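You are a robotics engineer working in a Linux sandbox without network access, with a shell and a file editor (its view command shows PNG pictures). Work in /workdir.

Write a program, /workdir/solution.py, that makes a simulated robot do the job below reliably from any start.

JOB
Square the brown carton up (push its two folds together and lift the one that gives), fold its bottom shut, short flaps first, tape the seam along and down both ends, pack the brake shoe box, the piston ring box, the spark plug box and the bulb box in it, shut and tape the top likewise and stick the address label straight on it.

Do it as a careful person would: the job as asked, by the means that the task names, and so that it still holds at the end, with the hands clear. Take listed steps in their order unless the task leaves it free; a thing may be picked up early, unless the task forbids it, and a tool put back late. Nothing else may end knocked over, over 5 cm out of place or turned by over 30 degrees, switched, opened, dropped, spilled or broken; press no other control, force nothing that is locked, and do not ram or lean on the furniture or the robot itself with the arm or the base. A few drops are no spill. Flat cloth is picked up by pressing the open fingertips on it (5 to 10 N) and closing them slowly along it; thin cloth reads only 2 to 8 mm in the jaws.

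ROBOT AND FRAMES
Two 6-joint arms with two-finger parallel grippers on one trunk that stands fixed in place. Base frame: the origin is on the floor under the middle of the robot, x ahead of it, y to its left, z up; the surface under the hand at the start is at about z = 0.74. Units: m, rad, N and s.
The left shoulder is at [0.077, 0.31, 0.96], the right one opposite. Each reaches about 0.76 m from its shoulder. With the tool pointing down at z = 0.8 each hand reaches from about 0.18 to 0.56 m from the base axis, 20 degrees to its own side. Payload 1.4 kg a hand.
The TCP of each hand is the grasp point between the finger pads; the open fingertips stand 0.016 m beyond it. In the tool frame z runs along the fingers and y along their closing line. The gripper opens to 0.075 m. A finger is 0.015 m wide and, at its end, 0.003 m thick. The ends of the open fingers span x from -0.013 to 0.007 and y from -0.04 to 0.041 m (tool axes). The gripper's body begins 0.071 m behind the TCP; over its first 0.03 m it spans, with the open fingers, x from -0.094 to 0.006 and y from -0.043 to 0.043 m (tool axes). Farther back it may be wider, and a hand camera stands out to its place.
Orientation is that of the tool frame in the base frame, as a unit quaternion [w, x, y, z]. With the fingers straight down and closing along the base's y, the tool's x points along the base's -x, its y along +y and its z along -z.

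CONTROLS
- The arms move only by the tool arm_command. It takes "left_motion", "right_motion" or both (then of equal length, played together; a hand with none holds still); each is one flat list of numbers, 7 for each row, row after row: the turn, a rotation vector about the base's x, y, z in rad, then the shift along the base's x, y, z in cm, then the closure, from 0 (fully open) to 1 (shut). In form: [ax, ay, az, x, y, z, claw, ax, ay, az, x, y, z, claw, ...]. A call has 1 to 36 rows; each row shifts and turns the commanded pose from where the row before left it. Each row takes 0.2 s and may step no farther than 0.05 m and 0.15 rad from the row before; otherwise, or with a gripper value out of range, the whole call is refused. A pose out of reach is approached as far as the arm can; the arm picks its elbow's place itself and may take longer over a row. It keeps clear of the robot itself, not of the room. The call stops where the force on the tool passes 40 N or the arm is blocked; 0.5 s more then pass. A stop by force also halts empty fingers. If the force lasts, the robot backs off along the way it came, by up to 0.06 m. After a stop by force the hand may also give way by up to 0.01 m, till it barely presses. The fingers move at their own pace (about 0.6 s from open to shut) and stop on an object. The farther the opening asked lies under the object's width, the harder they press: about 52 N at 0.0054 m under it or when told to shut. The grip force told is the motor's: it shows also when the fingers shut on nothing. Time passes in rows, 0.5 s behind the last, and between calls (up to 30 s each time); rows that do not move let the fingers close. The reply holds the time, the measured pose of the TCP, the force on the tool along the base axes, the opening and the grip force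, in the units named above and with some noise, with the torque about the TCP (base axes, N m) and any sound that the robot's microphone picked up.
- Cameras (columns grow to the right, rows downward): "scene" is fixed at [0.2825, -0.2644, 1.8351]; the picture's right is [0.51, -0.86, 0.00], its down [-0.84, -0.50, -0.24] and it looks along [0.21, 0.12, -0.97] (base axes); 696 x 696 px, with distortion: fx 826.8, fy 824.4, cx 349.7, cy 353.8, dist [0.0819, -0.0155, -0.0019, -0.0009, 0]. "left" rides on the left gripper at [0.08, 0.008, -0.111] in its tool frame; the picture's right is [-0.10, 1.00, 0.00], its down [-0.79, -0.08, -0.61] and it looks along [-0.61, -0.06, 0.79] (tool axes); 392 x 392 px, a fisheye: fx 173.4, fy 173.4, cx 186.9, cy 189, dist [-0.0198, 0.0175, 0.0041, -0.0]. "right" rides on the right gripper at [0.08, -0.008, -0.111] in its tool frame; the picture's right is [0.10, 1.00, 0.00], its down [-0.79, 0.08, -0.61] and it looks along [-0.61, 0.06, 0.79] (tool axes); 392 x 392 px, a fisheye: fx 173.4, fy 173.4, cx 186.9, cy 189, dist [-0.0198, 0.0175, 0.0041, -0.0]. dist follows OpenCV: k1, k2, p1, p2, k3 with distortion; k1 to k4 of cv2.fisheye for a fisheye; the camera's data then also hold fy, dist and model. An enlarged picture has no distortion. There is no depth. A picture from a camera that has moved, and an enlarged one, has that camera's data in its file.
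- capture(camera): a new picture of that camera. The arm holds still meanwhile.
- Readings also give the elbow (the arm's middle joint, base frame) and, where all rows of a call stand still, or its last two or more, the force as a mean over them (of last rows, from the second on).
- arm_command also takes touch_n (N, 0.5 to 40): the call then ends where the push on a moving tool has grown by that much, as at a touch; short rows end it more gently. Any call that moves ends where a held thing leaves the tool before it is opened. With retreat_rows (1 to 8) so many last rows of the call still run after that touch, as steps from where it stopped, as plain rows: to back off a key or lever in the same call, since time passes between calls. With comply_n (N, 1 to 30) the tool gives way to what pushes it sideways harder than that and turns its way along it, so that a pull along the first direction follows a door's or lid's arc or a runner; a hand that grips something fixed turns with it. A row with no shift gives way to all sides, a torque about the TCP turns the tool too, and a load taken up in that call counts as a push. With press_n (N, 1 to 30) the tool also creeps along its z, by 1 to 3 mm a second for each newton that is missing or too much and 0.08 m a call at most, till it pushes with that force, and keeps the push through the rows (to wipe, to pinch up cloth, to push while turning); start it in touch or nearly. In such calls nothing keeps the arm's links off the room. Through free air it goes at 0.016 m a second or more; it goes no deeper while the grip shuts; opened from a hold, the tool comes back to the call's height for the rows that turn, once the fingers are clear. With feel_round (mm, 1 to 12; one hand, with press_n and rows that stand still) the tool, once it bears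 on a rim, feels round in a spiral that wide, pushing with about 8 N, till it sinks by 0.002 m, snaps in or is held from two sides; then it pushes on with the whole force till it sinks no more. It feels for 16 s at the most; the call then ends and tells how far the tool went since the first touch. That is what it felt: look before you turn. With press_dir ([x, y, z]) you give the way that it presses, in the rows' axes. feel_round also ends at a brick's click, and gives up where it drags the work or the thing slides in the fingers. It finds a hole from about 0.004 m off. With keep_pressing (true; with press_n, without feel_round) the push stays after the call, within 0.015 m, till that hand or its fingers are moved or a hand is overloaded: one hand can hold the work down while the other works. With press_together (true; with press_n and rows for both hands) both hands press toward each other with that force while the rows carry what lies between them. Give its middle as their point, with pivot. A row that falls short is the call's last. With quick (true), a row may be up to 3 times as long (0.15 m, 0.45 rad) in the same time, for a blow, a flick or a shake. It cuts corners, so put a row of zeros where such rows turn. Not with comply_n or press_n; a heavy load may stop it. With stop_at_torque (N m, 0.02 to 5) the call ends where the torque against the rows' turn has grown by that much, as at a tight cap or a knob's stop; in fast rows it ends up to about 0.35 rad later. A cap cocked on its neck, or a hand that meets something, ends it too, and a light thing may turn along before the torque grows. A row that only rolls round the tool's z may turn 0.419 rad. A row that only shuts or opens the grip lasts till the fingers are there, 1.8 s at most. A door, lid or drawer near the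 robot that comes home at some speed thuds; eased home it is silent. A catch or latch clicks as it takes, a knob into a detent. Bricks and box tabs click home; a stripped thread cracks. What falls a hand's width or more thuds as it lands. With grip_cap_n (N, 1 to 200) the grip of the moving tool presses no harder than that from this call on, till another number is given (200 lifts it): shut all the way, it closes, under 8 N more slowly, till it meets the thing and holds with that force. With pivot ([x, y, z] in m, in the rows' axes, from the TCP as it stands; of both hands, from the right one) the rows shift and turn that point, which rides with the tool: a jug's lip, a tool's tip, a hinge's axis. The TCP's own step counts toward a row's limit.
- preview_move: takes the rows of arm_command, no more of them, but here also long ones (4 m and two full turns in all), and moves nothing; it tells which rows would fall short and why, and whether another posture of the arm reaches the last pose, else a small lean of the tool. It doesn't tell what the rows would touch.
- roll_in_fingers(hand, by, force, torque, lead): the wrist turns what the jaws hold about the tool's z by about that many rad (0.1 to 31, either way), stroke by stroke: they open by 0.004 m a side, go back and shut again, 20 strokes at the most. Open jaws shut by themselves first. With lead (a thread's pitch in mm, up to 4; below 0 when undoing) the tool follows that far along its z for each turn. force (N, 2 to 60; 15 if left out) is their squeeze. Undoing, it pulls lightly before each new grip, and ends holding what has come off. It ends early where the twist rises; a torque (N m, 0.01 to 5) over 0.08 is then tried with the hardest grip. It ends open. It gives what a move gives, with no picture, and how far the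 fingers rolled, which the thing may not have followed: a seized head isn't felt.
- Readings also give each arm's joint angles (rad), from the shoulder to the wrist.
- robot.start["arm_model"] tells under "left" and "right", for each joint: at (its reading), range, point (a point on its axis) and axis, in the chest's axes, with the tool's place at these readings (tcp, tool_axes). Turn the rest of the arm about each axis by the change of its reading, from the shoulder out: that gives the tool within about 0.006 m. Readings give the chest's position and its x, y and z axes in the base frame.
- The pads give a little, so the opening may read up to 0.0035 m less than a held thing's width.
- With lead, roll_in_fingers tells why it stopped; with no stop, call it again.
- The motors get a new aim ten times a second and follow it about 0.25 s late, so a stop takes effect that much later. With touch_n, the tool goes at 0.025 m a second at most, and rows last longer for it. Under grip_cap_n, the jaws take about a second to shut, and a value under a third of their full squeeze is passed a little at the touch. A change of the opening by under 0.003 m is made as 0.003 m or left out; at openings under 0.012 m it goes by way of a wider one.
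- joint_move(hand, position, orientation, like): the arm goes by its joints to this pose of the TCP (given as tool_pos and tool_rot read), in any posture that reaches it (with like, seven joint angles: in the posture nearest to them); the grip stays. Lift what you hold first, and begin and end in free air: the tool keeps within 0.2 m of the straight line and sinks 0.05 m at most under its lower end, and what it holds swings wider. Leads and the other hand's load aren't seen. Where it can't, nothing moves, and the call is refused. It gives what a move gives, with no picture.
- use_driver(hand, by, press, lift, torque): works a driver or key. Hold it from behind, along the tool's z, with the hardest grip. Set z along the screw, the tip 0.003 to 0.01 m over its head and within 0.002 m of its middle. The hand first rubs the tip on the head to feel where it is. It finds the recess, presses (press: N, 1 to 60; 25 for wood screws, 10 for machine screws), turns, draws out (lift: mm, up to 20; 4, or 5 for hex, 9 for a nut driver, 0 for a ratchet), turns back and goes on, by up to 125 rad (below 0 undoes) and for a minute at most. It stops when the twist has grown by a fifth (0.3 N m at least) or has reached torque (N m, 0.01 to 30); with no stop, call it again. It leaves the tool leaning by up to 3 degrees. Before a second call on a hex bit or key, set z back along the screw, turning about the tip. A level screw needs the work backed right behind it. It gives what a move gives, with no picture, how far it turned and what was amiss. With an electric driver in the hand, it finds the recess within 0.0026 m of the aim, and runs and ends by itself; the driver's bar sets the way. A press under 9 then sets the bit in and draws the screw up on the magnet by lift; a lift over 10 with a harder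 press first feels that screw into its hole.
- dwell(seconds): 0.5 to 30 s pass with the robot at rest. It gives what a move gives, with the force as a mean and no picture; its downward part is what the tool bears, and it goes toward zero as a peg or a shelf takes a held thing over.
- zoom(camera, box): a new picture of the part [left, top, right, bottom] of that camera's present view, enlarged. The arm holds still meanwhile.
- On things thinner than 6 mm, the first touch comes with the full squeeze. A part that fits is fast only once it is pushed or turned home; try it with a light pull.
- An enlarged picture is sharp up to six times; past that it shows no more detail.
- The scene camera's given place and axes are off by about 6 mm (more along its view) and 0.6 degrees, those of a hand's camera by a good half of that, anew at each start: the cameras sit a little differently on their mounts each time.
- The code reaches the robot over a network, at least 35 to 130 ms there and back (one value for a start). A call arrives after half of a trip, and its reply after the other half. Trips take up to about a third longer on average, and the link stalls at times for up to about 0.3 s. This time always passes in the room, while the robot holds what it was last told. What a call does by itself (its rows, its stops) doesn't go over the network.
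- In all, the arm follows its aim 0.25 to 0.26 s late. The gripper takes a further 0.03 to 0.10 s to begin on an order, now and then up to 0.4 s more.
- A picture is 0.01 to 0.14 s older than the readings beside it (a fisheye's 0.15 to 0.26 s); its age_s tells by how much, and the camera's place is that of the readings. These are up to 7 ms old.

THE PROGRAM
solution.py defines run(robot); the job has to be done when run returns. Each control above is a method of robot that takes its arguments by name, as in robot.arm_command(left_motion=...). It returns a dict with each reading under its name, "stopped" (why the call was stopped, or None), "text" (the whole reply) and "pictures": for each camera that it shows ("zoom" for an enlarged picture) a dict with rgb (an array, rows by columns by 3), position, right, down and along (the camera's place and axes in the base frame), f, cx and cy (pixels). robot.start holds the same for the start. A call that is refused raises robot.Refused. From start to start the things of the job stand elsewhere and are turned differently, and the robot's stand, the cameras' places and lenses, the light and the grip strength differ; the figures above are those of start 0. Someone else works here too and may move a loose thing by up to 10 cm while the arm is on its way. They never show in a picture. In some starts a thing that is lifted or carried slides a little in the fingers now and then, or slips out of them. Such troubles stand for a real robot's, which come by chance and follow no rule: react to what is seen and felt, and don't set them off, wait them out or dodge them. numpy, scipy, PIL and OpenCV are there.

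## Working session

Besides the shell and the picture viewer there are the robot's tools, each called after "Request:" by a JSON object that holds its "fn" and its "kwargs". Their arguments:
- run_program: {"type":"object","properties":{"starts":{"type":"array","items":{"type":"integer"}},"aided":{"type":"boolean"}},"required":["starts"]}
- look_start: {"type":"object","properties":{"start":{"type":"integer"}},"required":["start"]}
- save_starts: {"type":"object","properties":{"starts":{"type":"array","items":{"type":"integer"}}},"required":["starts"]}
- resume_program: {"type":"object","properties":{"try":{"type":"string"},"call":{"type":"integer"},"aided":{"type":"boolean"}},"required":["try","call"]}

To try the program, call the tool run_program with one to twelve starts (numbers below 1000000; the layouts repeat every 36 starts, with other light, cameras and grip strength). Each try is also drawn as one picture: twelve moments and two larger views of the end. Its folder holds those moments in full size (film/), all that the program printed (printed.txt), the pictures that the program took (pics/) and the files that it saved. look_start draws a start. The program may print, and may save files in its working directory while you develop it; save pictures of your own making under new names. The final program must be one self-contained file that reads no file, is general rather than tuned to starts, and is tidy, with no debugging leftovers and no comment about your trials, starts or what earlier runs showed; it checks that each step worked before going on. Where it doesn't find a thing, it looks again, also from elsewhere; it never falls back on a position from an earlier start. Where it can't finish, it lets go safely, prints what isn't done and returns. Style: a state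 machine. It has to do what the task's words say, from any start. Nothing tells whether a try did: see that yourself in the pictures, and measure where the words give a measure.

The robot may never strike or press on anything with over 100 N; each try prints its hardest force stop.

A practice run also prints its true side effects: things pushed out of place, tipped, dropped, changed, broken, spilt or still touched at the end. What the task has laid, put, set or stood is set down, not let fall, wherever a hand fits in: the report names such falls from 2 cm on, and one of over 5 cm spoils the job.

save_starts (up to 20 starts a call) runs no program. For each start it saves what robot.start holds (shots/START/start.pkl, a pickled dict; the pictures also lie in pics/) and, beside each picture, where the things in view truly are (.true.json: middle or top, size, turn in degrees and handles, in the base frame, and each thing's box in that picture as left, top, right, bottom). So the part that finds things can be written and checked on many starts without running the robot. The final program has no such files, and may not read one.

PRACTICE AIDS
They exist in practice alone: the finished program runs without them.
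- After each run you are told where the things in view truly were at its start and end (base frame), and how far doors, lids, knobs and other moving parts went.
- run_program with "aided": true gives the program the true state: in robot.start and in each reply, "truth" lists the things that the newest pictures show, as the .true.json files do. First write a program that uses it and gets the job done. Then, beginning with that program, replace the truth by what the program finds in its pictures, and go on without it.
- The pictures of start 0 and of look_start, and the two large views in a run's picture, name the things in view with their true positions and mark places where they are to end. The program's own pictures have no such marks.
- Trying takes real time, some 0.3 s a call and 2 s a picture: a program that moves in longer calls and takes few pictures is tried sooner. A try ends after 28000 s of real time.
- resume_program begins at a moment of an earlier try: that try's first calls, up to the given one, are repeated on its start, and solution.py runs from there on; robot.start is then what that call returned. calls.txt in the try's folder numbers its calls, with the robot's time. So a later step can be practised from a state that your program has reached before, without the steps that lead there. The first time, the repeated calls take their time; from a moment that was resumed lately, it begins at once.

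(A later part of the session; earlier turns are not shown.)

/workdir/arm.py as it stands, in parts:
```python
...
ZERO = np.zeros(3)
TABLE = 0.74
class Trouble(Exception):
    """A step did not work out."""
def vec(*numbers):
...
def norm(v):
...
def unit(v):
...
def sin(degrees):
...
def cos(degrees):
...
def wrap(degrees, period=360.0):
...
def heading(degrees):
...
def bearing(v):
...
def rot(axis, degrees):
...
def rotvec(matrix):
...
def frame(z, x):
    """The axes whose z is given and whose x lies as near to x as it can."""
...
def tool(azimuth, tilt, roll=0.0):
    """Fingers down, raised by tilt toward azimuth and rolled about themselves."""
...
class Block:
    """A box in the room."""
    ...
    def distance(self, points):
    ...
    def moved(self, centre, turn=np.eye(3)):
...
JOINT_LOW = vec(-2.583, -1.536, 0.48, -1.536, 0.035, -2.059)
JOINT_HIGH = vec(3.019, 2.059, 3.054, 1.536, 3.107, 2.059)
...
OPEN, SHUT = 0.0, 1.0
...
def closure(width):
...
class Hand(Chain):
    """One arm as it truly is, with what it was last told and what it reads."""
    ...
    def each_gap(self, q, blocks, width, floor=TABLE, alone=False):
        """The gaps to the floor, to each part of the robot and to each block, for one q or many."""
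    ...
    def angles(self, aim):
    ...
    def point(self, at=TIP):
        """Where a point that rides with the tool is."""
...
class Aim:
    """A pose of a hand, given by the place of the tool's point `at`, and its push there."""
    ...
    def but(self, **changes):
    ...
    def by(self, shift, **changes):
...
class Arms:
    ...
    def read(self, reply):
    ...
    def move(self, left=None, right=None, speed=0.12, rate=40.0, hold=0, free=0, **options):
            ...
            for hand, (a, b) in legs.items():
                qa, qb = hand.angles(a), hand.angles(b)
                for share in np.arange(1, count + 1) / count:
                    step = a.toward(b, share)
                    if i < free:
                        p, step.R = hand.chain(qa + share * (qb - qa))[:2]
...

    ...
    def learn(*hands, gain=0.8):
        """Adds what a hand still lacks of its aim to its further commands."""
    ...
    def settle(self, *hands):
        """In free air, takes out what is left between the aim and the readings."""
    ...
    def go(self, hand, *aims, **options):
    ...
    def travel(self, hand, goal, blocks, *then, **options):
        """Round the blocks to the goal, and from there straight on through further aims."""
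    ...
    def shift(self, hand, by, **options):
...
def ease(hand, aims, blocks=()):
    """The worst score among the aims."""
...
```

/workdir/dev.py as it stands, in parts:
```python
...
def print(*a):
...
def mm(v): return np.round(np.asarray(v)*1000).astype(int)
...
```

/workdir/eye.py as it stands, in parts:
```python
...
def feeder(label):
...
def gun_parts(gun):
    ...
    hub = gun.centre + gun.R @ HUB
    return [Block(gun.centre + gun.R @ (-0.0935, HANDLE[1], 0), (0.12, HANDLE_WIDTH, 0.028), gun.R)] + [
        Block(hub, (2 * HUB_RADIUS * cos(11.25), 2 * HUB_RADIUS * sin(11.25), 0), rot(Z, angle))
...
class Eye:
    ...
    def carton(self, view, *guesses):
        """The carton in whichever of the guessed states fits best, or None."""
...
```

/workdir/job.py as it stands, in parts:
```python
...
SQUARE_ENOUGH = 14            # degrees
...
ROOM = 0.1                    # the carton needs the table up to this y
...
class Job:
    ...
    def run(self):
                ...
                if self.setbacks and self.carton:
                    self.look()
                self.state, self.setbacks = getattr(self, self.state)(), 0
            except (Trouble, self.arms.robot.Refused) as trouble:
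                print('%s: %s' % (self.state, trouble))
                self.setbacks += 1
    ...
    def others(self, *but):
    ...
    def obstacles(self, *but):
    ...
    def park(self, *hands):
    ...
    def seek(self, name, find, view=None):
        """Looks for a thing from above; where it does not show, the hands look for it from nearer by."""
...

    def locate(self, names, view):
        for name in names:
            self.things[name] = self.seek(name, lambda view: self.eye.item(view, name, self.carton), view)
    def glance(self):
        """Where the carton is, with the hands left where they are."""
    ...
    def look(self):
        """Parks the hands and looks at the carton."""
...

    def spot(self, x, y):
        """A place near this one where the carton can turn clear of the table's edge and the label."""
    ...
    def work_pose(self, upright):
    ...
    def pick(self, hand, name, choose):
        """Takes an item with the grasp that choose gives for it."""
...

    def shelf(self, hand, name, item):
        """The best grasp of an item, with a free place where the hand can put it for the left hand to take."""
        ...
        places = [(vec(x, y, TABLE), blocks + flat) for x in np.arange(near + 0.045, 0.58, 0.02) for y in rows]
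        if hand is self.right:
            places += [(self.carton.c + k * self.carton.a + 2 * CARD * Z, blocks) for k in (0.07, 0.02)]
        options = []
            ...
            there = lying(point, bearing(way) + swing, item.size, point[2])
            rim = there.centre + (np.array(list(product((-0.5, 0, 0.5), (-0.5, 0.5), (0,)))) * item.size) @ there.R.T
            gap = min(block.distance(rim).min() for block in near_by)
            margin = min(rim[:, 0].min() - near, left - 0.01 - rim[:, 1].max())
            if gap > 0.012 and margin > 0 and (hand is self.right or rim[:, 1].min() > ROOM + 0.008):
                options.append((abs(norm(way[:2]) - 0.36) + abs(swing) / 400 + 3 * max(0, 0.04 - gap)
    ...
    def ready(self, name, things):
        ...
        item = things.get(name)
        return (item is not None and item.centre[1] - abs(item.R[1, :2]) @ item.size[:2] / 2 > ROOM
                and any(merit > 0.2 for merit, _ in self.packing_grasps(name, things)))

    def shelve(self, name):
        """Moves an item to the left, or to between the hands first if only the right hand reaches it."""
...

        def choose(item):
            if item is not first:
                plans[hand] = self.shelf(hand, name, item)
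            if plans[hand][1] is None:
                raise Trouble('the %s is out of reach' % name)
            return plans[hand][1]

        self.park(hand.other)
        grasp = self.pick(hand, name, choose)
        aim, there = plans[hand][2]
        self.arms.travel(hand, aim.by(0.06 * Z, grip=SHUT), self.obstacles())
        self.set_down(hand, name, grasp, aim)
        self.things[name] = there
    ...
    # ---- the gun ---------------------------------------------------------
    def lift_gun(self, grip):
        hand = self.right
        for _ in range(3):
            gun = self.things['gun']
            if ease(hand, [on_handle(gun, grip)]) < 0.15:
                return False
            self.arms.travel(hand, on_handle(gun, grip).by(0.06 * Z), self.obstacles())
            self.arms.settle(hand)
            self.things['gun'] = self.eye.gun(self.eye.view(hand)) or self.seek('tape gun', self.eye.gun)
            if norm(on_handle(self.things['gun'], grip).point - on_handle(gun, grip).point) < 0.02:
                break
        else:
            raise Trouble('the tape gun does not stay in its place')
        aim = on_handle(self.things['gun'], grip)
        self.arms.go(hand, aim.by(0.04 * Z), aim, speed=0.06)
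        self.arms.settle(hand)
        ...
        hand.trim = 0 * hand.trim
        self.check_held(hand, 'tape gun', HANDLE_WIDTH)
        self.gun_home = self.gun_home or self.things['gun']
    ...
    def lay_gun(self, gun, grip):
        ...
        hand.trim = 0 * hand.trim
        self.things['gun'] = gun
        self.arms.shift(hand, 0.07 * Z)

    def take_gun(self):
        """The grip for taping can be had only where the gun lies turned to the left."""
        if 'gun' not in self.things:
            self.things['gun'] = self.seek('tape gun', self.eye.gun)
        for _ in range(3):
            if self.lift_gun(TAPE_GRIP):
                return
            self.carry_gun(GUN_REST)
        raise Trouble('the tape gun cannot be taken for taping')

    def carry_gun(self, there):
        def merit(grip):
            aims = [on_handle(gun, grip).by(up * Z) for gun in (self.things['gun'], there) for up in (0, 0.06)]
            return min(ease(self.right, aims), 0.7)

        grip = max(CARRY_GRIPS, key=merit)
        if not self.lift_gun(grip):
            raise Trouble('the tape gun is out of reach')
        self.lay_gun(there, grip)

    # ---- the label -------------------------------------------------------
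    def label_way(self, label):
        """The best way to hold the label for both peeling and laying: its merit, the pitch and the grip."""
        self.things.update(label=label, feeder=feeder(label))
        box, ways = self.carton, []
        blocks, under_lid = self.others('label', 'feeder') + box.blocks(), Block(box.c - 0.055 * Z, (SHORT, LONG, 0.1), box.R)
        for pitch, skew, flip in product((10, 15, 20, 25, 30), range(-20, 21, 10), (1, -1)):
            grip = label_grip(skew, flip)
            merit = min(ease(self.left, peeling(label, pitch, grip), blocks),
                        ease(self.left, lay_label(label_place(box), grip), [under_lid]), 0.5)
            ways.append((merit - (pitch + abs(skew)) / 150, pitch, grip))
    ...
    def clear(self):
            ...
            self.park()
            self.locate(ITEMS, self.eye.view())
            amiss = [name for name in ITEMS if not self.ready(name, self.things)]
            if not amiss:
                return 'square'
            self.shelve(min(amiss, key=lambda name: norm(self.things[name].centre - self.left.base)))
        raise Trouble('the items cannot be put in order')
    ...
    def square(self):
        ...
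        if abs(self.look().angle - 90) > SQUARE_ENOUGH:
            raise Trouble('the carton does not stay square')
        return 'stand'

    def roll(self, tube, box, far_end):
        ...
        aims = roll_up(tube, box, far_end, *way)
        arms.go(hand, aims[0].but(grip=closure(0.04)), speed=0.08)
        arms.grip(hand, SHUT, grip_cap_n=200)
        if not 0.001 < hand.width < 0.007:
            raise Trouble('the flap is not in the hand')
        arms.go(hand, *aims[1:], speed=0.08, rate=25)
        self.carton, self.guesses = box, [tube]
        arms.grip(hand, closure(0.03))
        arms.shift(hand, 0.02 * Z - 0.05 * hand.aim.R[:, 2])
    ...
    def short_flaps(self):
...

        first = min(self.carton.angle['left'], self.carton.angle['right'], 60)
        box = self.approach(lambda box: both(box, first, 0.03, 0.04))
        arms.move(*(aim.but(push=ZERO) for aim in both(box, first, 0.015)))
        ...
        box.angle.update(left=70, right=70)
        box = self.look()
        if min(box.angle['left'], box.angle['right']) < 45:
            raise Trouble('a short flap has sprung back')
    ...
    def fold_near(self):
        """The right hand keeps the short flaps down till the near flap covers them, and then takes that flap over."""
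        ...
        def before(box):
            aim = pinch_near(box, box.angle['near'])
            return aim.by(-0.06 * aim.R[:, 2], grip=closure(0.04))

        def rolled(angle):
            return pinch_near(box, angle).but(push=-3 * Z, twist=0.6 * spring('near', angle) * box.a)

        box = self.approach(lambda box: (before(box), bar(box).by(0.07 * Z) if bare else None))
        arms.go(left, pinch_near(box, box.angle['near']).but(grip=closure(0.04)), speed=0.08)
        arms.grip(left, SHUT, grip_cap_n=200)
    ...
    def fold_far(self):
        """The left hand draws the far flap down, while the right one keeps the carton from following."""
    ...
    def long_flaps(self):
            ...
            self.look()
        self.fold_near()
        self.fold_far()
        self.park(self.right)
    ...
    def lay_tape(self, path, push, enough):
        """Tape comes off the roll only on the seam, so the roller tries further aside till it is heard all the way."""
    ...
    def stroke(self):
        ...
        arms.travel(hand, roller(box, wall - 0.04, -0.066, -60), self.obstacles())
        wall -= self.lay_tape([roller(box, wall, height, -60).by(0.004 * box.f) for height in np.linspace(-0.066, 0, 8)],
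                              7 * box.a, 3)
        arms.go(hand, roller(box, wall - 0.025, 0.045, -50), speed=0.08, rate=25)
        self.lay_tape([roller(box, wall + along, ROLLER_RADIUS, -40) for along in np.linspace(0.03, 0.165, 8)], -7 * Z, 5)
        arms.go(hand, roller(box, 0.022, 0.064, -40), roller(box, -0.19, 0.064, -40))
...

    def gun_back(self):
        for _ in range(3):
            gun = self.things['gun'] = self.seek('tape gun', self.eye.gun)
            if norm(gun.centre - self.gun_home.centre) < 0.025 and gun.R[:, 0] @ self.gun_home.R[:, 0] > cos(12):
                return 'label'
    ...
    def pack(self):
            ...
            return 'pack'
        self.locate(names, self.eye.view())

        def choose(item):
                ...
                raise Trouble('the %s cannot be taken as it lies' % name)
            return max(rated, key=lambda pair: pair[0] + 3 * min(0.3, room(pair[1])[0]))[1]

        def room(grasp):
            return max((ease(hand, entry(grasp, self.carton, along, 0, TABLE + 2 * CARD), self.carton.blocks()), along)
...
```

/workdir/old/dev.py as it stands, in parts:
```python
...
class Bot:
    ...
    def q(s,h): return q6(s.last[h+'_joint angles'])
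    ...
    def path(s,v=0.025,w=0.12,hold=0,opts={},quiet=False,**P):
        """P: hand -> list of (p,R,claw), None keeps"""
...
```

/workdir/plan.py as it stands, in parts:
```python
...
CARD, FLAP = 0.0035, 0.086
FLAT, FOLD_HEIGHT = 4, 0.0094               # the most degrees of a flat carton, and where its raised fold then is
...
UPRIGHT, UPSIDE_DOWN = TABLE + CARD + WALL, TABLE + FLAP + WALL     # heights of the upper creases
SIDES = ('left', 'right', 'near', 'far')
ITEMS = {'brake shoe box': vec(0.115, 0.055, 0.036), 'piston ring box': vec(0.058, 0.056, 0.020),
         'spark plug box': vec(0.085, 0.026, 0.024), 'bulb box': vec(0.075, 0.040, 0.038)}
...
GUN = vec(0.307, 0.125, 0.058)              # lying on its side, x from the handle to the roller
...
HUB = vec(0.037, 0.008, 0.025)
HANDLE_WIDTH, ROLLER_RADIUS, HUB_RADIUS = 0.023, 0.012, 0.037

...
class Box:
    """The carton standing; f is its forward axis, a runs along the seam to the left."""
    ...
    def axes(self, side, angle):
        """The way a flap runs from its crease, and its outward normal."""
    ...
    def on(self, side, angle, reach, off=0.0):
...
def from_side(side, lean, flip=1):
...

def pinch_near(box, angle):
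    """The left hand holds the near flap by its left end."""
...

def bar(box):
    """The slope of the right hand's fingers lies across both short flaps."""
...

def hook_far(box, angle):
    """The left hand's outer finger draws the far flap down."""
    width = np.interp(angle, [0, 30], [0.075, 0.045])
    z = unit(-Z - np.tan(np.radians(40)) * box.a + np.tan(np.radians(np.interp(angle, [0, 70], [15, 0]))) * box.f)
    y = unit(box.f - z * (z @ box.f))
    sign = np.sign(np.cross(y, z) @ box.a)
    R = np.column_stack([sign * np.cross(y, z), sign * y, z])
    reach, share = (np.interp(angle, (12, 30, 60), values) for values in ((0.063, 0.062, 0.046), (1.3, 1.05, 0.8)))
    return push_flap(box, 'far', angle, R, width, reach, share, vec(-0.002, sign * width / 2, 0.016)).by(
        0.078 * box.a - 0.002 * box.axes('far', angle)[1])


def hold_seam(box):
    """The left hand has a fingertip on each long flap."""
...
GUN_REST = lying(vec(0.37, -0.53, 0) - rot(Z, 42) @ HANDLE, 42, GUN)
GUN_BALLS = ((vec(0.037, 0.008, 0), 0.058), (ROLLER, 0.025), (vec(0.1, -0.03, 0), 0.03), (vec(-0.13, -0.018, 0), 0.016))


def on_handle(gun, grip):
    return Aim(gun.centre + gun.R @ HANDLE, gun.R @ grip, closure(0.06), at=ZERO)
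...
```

```bash
cd /workdir && python3 - <<'E'
import re
def sub(f,a,b,n=1):
    s=open(f).read(); assert s.count(a)>=1,(f,a[:60]); assert n==0 or s.count(a)==n,(f,a[:60],s.count(a)); open(f,'w').write(s.replace(a,b))
def between(f,a,b,new):
    s=open(f).read(); i=s.index(a); j=s.index(b,i); open(f,'w').write(s[:i]+new+s[j:])

# arm: refuse aims far beyond the joints' range
sub('arm.py','''                qa, qb = hand.angles(a), hand.angles(b)
''','''                qa, qb = hand.angles(a), hand.angles(b)
                if np.maximum(JOINT_LOW - qb, qb - JOINT_HIGH).max() > 0.35:
                    raise Trouble('an aim lies beyond the joints of the %s arm' % hand.name)
''')

# plan: far flap, pinch, towing, gun poses
between('plan.py','def pinch_near','def bar(','''def pinch(box, side, angle, aside=0.1, slant=63, reach=0.05, flip=1):
    """A hand holds a long flap; unless told otherwise, from the left by its left end."""
    along = box.axes(side, angle)[0]
    return Aim(box.on(side, angle, reach, -CARD / 2) + aside * box.a,
               frame(-cos(slant) * along - sin(slant) * box.a, flip * (cos(slant) * box.a - sin(slant) * along)),
               closure(0.04), at=ZERO)


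def towing(hands, box, xy, turn, blocks):
    """The hand that can best draw the open carton to a place or half way there, its aims, and where the carton gets to."""
    choices = []
    for share, hand, side in product((1, 0.5), hands, ('near', 'far')):
        boxes = [box.moved(box.c[:2] + k * (xy - box.c[:2]), box.yaw + k * turn) for k in np.linspace(0, share, 4)]
        own = 2 * SIDES.index(side) + 1
        for aside, slant, flip in product((0, 0.05, 0.1), (10, 30, 48, 63), (1, -1)):
            aims = [pinch(there, side, box.angle[side], hand.side * aside, hand.side * slant, 0.064, flip) for there in boxes]
            merit = min(ease(hand, [aims[i], aims[i].by(-0.05 * aims[i].R[:, 2])],
                             blocks + boxes[i].blocks()[:own] + boxes[i].blocks()[own + 1:]) for i in (0, -1))
            choices.append((min(merit, 0.5) + 0.3 * share - aside + merit / 50, hand, aims, boxes[-1]))
    merit, *choice = max(choices, key=lambda choice: choice[0])
    if merit < 0.15:
        raise Trouble('the carton is out of reach')
    return choice


''')
between('plan.py','def hook_far','def hold_seam','''def hook_far(box, angle):
    """The left hand's outer finger draws the far flap down; while the crease is stiff, it leans on the flap's very edge."""
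    def planned(*values):
        return np.interp(angle, (0, 12, 22, 32, 45, 60, 70), values)

    width = planned(0.075, 0.063, 0.053, 0.045, 0.045, 0.045, 0.045)
    R = rot(box.a, -planned(12, 20, 27, 30, 18, 7, 0)) @ from_side(box.a, planned(46, 48, 50, 52, 50, 45, 41))
    aim = push_flap(box, 'far', angle, R, width, planned(0.063, 0.063, 0.064, 0.063, 0.055, 0.046, 0.046),
                    planned(1, 1, 1, 1, 0.9, 0.8, 0.8), vec(-0.002, width / 2, 0.016))
    return aim.by(0.078 * box.a - 0.002 * box.axes('far', angle)[1], push=aim.push - planned(0, 1, 3, 3, 1, 0, 0) * Z)


''')
sub('plan.py','''GUN_BALLS = (''','''GUN_POSES = ((0, 0, 0.029), (-90, -21, 0.049), (180, 0, 0.029), (90, -7, 0.047))    # roll, pitch and height at rest
GUN_LET_GO = {-90: (-35, -12, 0.055), 180: (-100, -18, 0.054), 90: (35, -8, 0.048)}  # from where it sinks into the next one
GUN_BALLS = (''')
sub('plan.py','''def on_handle(''','''def gun_at(xy, yaw, pose):
    roll, pitch, height = pose
    return Block(vec(xy[0], xy[1], TABLE + height), GUN, rot(Z, yaw) @ rot(Y, pitch) @ rot(X, roll))


def roll_of(gun):
    return min((pose[0] for pose in GUN_POSES), key=lambda roll: norm(rot(X, roll)[2] - gun.R[2]))


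def on_handle(''')

# job
sub('job.py','pinch_near(box, box.angle[\'near\']).but(grip=closure(0.04))','pinch(box, \'near\', box.angle[\'near\'])')
sub('job.py','''            aim = pinch_near(box, box.angle['near'])
            return aim.by(-0.06 * aim.R[:, 2], grip=closure(0.04))''','''            aim = pinch(box, 'near', box.angle['near'])
            return aim.by(-0.06 * aim.R[:, 2])''')
sub('job.py',"pinch_near(box, angle).but(push=-3 * Z,","pinch(box, 'near', angle).but(grip=SHUT, push=-3 * Z,")
sub('job.py','''        arms.go(left, pinch(box, 'near', box.angle['near']), speed=0.08)
        arms.grip(left, SHUT, grip_cap_n=200)
        if not 0.001 < left.width < 0.007:
            raise Trouble('the near flap is not in the hand')
''','''        self.take_flap(left, pinch(box, 'near', box.angle['near']))
''')
sub('job.py','''        arms.go(hand, aims[0].but(grip=closure(0.04)), speed=0.08)
        arms.grip(hand, SHUT, grip_cap_n=200)
        if not 0.001 < hand.width < 0.007:
            raise Trouble('the flap is not in the hand')
        arms.go(hand, *aims[1:], speed=0.08, rate=25)
        self.carton, self.guesses = box, [tube]
''','''        self.take_flap(hand, aims[0].but(grip=closure(0.04)))
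        arms.go(hand, *aims[1:], speed=0.08, rate=25)
        self.carton, self.guesses = box, [tube]
        if norm(hand.point(ZERO) - aims[-1].point) > 0.018:
            arms.go(hand, aims[-1].by(0.045 * Z), aims[-1], speed=0.06)
''')
sub('job.py','''    def spot(self, x, y):''','''    def take_flap(self, hand, aim):
        self.arms.go(hand, aim, speed=0.08)
        self.arms.grip(hand, SHUT, grip_cap_n=200)
        if not 0.001 < hand.width < 0.007:
            raise Trouble('the flap is not in the hand')

    def fetch(self):
        """Draws the open carton back to its place by a flap, if it has got away from there."""
        xy, yaw = self.work_pose(self.carton.rim < UPSIDE_DOWN)
        for _ in range(4):
            box = self.carton
            if norm(box.c[:2] - xy) < 0.04 and abs(wrap(yaw - box.yaw)) < 9:
                return
            hand, aims, there = towing(self.hands, box, xy, wrap(yaw - box.yaw), self.others())
            self.arms.travel(hand, aims[0].by(-0.05 * aims[0].R[:, 2]), self.obstacles())
            self.arms.learn(hand)
            self.take_flap(hand, aims[0])
            self.guesses = [there]
            self.arms.go(hand, *(aim.but(grip=SHUT, push=0.5 * Z) for aim in aims), aims[-1].but(grip=SHUT), speed=0.05, rate=15)
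            self.carton, self.guesses = there, [box]
            self.arms.grip(hand, aims[-1].grip)
            self.arms.shift(hand, -0.06 * hand.aim.R[:, 2])
            hand.trim = 0 * hand.trim
            self.look()

    def spot(self, x, y):''')
sub('job.py','''        first = min(self.carton.angle['left'], self.carton.angle['right'], 60)
''','''        self.fetch()
        first = min(self.carton.angle['left'], self.carton.angle['right'], 60)
''')
sub('job.py','''        self.fold_near()
        self.fold_far()''','''        self.fetch()
        self.fold_near()
        self.fold_far()''')
sub('job.py','''    def locate(self, names, view):
        for name in names:''','''    def locate(self, names):
        """Finds these items, and the feeder, anew."""
        view = self.eye.view()
        label = self.eye.label(view) or self.things['label']
        self.things.update(label=label, feeder=feeder(label))
        for name in names:''')
sub('job.py','self.locate(ITEMS, self.eye.view())','self.locate(ITEMS)')
sub('job.py','self.locate(names, self.eye.view())','self.locate(names)')
sub('job.py','''            if not amiss:
                return 'square'
''','''            if not amiss:
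                return 'stand' if abs(self.carton.angle - 90) <= SQUARE_ENOUGH else 'square'
''')
sub('job.py','''            raise Trouble('the carton does not stay square')
        return 'stand\'''','''            raise Trouble('the carton does not stay square')
        return 'clear\'''')
sub('job.py','''        if hand is self.right:
            places +=''','''        if hand is self.right and self.carton.angle < FLAT:
            places +=''')
sub('job.py','''            rim = there.centre + (np.array(list(product((-0.5, 0, 0.5), (-0.5, 0.5), (0,)))) * item.size) @ there.R.T
            gap = min(block.distance(rim).min() for block in near_by)
            margin = min(rim[:, 0].min() - near, left - 0.01 - rim[:, 1].max())
            if gap > 0.012 and margin > 0 and (hand is self.right or rim[:, 1].min() > ROOM + 0.008):''','''            gap, margin, beyond = self.room_round(there, near_by)
            if gap > 0.012 and margin > 0 and (hand is self.right or beyond > 0.008):''')
sub('job.py','''    def shelf(self, hand''','''    def room_round(self, item, blocks):
        """How far an item lies, seen from above, from the blocks, within the table's edges and beyond the carton's room."""
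        rim = (item.centre + (np.array(list(product((-0.5, 0, 0.5), (-0.5, 0.5), (0,)))) * item.size) @ item.R.T) * (1, 1, 0)
        return (min((block.distance(rim + block.centre[2] * Z).min() for block in blocks), default=1),
                min(rim[:, 0].min() - self.eye.edges[0], self.eye.edges[1] - 0.01 - rim[:, 1].max()), rim[:, 1].min() - ROOM)

    def shelf(self, hand''')
sub('job.py','''        return (item is not None and item.centre[1] - abs(item.R[1, :2]) @ item.size[:2] / 2 > ROOM
''','''        return (item is not None and self.room_round(item, [])[2] > 0
''')
sub('job.py','''        def choose(item):
            if item is not first:''','''        if plans[hand][1] is None:
            return self.nudge(name)

        def choose(item):
            if item is not first:''')
sub('job.py','''    def shelve(self, name):''','''    def nudge(self, name):
        """Draws an item that the jaws cannot get at to where it has more room, with the fingertips on its top."""
        item, blocks, ways = self.things[name], self.obstacles(name), []
        top = item.centre + item.size[2] / 2 * Z
        for hand, way, far, tilt in product(self.hands, range(0, 360, 20), (0.05, 0.1), (15, 35, 55)):
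            shifts = np.outer((0, 0.5, 1), far * heading(way))
            _, (midway, *_), (gap, margin, _) = (self.room_round(item.moved(item.centre + shift), blocks) for shift in shifts)
            aims = [Aim(top + shift, tool(bearing(top - hand.base), tilt), SHUT, -6 * Z) for shift in shifts]
            ways.append((min(ease(hand, aims, blocks), 0.4) + 15 * (min(gap, 0.04) + min(midway, 0) + 3 * min(margin, 0))
                         - 3 * abs(norm((aims[-1].point - self.left.base)[:2]) - 0.38) - tilt / 500, hand, aims))
        _, hand, (first, _, last) = max(ways, key=lambda way: way[0])
        self.park(hand.other)
        self.arms.travel(hand, first.by(0.05 * Z, push=ZERO), self.obstacles())
        self.arms.settle(hand)
        self.arms.go(hand, first.but(push=ZERO), first, last.but(push=last.push + 3 * unit(last.point - first.point)), last,
                     last.but(push=ZERO), last.by(0.06 * Z, push=ZERO), speed=0.05)
        hand.trim = 0 * hand.trim

    def shelve(self, name):''')
sub('job.py','''            return max(rated, key=lambda pair: pair[0] + 3 * min(0.3, room(pair[1])[0]))[1]
''','''            return max(rated, key=lambda pair: pair[0] + 3 * min(0.3, room(pair[1])[0])
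                       + 0.4 * min(0.7, ease(hand, [pair[1].pick, pair[1].pick.by(0.06 * Z)], box.blocks())))[1]
''')
sub('job.py','''        grasp = self.pick(hand, name, choose)
        box, along = self.carton, room(grasp)[1]
''','''        grasp = self.pick(hand, name, choose)
        box = self.carton = self.glance() or self.carton
        along = room(grasp)[1]
''')
sub('job.py','''        box = self.look()
        if name not in self.things and self.eye.inside''','''        self.look()
        self.fetch()
        box = self.carton
        if name not in self.things and self.eye.inside''')
sub('job.py','.by(0.004 * box.f) for height','.by(0.002 * box.f) for height')
sub('job.py','''        self.lay_tape([roller(box, wall + along, ROLLER_RADIUS, -40) for along in np.linspace(0.03, 0.165, 8)], -7 * Z, 5)''',
'''        self.lay_tape([roller(box, wall + along, ROLLER_RADIUS, -40).by(-0.005 * box.f) for along in np.linspace(0.03, 0.165, 8)],
                      -7 * Z, 5)''')

# gun
between('job.py','''    def lift_gun(''','''        aim = on_handle(self.things['gun'], grip)''','''    def lift_gun(self, grip):
        hand = self.right
        for _ in range(3):
            planned = on_handle(self.things['gun'], grip)
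            if planned.R[2, 2] > -0.5 or ease(hand, [planned]) < 0.15:
                return False
            self.arms.travel(hand, planned.by(0.06 * Z), self.obstacles())
            self.arms.settle(hand)
            self.things['gun'] = self.eye.gun(self.eye.view(hand)) or self.seek('tape gun', self.eye.gun)
            aim = on_handle(self.things['gun'], grip)
            if norm(aim.point - planned.point) < 0.02 and norm(rotvec(aim.R @ planned.R.T)) < 0.35:
                break
        else:
            raise Trouble('the tape gun does not stay in its place')
''')
sub('job.py','''        aim = on_handle(self.things['gun'], grip)
        self.arms.go(hand, aim.by(0.04 * Z), aim''','''        self.arms.go(hand, aim.by(0.04 * Z), aim''')
sub('job.py',"'tape gun', HANDLE_WIDTH)","'tape gun', np.mean(HANDLE_SECTION))",0)
sub('plan.py','HANDLE_WIDTH, ROLLER_RADIUS, HUB_RADIUS = 0.023, 0.012, 0.037','HANDLE_SECTION, ROLLER_RADIUS, HUB_RADIUS, ROLL_RADIUS = (0.023, 0.032), 0.012, 0.037, 0.055')
sub('eye.py','(0.12, HANDLE_WIDTH, 0.028)','(0.12, HANDLE_SECTION[0], 0.028)')
between('job.py','''        self.things['gun'] = gun
        self.arms.shift(hand, 0.07 * Z)''','    # ---- the label','''        self.things['gun'] = gun
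        self.arms.shift(hand, -0.07 * frame(gun.R[:, 0], aim.R[:, 2])[:, 0])

    def take_gun(self):
        """The grip for taping can be had only where the gun lies hub up and turned to the left."""
        for _ in range(5):
            if 'gun' not in self.things:
                self.things['gun'] = self.seek('tape gun', self.eye.gun)
            if self.lift_gun(TAPE_GRIP):
                return
            self.carry_gun(GUN_REST)
        raise Trouble('the tape gun cannot be taken for taping')

    def carry_gun(self, there):
        """Lays the gun down elsewhere. If it has fallen on to an edge or its wrong side, it gets a quarter turn instead."""
        def merit(way):
            grip, goal = way
            aims = [on_handle(place, grip).by(up * Z) for place in (gun, goal) for up in (0, 0.06)]
            return min(ease(self.right, aims, self.carton.blocks() + reel(gun) * (roll != 0)), 0.7)

        gun = self.things['gun']
        roll = roll_of(gun)
        goals = [gun_at((x, y), yaw, GUN_LET_GO[roll]) for x, y, yaw in
                 product((0.43, 0.48), (-0.5, -0.55), range(0, 360, 20))] if roll else [there]
        grip, goal = max(product([rot(X, -roll) @ grip for grip in CARRY_GRIPS], goals), key=merit)
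        if not self.lift_gun(grip):
            raise Trouble('the tape gun is out of reach')
        self.lay_gun(goal, grip)
        if roll:
            self.park(self.right)
            self.things['gun'] = self.seek('tape gun', self.eye.gun)

''')
sub('plan.py','''def roll_of(gun):''','''def reel(gun, radius=ROLL_RADIUS, low=-HUB[2], high=HUB[2]):
    """The roll of tape, or another disc on its axis, as a star of blocks."""
    return [Block(gun.centre + gun.R @ (*HUB[:2], (low + high) / 2), (2 * radius * cos(11.25), 2 * radius * sin(11.25), high - low),
                  gun.R @ rot(Z, angle)) for angle in np.arange(0, 180, 22.5)]


def roll_of(gun):''')
sub('job.py',"gun.R[:, 0] @ self.gun_home.R[:, 0] > cos(12):","norm(rotvec(gun.R @ self.gun_home.R.T)) < 0.2:")
sub('job.py','''    def gun_back(self):
        for _ in range(3):''','''    def gun_back(self):
        for _ in range(5):''')
E
./b.sh && python3 und.py && cat > tmp/t32.py <<'E'
import sys; sys.path.insert(0,'/workdir/tmp')
from off import *
L,R=Hand('left'),Hand('right'); L.other,R.other=R,L; L.q=L.angles(Aim(vec(.22,.5,1),tool(50,30))); R.q=L.q.copy()
box=Box((.39,-.11),15,UPSIDE_DOWN)
for pose in GUN_POSES[1:]:
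  roll=pose[0]
  for yaw in range(0,360,45):
    gun=gun_at((.48,-.52),yaw,pose); assert roll_of(gun)==roll
    def merit(way):
        grip, goal = way
        aims = [on_handle(place, grip).by(up * Z) for place in (gun, goal) for up in (0, 0.06)]
        return min(ease(R, aims, box.blocks() + reel(gun)), 0.7)
    goals = [gun_at((x, y), yw, GUN_LET_GO[roll]) for x, y, yw in product((0.43, 0.48), (-0.5, -0.55), range(0, 360, 20))]
    t=time.time(); w=max(product([rot(X, -roll) @ grip for grip in CARRY_GRIPS], goals), key=merit); a=on_handle(w[1],w[0])
    print(roll,yaw,'%.2f'%merit(w),mm(w[1].centre),round(bearing(w[1].R[:,0])),'floor',mm(R.each_gap(R.angles(a),[],0.06,alone=True)[0]),a.R[:,2].round(2),'%.1fs'%(time.time()-t))
E
python3 tmp/t32.py
```

```text
undefined set()
-90 0 0.70 [ 430 -500  795] -120 floor 16 [ 0.55 -0.65 -0.52] 0.6s
-90 45 0.70 [ 430 -500  795] -120 floor 16 [ 0.55 -0.65 -0.52] 0.7s
-90 90 -1.10 [ 430 -500  795] 0 floor 16 [ 0.29  0.81 -0.52] 1.0s
-90 135 -2.61 [ 430 -500  795] 0 floor 16 [ 0.29  0.81 -0.52] 1.0s
-90 180 -2.23 [ 430 -500  795] 0 floor 16 [ 0.29  0.81 -0.52] 1.0s
-90 225 -0.93 [ 430 -500  795] -140 floor 16 [ 0.3  -0.8  -0.52] 1.0s
-90 270 0.70 [ 430 -500  795] -120 floor 16 [ 0.55 -0.65 -0.52] 1.0s
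-90 315 0.70 [ 430 -500  795] -120 floor 16 [ 0.55 -0.65 -0.52] 0.9s
180 0 0.70 [ 430 -550  794] -40 floor 13 [ 0.96  0.26 -0.13] 1.0s
180 45 0.70 [ 430 -550  794] -40 floor 13 [ 0.96  0.26 -0.13] 1.0s
180 90 -0.29 [ 430 -500  794] -60 floor 13 [ 0.95  0.3  -0.11] 1.0s
180 135 -2.53 [ 430 -500  794] 180 floor 13 [-0.22 -0.97 -0.11] 1.0s
180 180 -1.77 [ 430 -500  794] 0 floor 13 [ 0.57  0.81 -0.13] 1.0s
180 225 0.34 [ 480 -500  794] -160 floor 13 [ 0.13 -0.99 -0.11] 0.8s
180 270 0.70 [ 430 -550  794] -40 floor 13 [ 0.96  0.26 -0.13] 0.8s
180 315 0.70 [ 430 -550  794] -40 floor 13 [ 0.96  0.26 -0.13] 0.8s
90 0 0.70 [ 430 -500  788] 0 floor -7 [ 0.41 -0.77 -0.49] 0.8s
90 45 0.70 [ 430 -500  788] 0 floor -7 [ 0.41 -0.77 -0.49] 0.9s
90 90 -0.37 [ 430 -500  788] 0 floor -8 [ 0.25 -0.81 -0.54] 0.9s
90 135 -2.49 [ 430 -500  788] 0 floor -8 [ 0.25 -0.81 -0.54] 0.9s
90 180 -1.95 [ 430 -500  788] 0 floor -8 [ 0.55 -0.78 -0.29] 0.8s
90 225 0.16 [ 430 -500  788] 0 floor -8 [ 0.25 -0.81 -0.54] 0.8s
90 270 0.70 [ 430 -500  788] 0 floor -7 [ 0.41 -0.77 -0.49] 0.8s
90 315 0.70 [ 430 -500  788] 0 floor -7 [ 0.41 -0.77 -0.49] 0.5s
```

```bash
cd /workdir && ls && wc -l arm.py plan.py vis.py eye.py job.py dev.py exp.py && cat b.sh mk.sh && cat exp_full.py
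```

```text
arm.py
b.sh
bak
dev.py
exp.py
exp_full.py
exp_sq.py
eye.py
job.py
kin.py
last.sh
lg.py
lk.py
mk.sh
montage.py
old
outs.sh
pics
plan.py
plot.py
rect.py
runs
s1.py
sh.py
shots
solution.py
start0
stiff.py
tmp
tr.sh
und.py
vis.py
   461 arm.py
   448 plan.py
   227 vis.py
   338 eye.py
   949 job.py
   168 dev.py
     2 exp.py
  2593 total
#!/bin/bash
cd /workdir; ./mk.sh arm.py plan.py vis.py eye.py job.py dev.py exp.py && python3 -m pyflakes solution.py 2>/dev/null | grep -v "imported but\|redefinition" ; true
#!/bin/bash
# concatenates the given modules into solution.py
python3 - "$@" <<'P'
import sys,re
out=[]
for f in sys.argv[1:]:
    s=open(f).read()
    s=s.split("if __name__=='__main__':")[0]
    s=re.sub(r'^from (kin|lib|dev|vis|arm|job|eye|plan) import \*\n','',s,flags=re.M)
    out.append(s)
src='import json,time\n'+'\n'.join(out)
compile(src,'solution.py','exec')
open('solution.py','w').write(src)
P
def run(robot):
    b,j=start(robot); steps(b,j,until=None,most=4,loud=())
```

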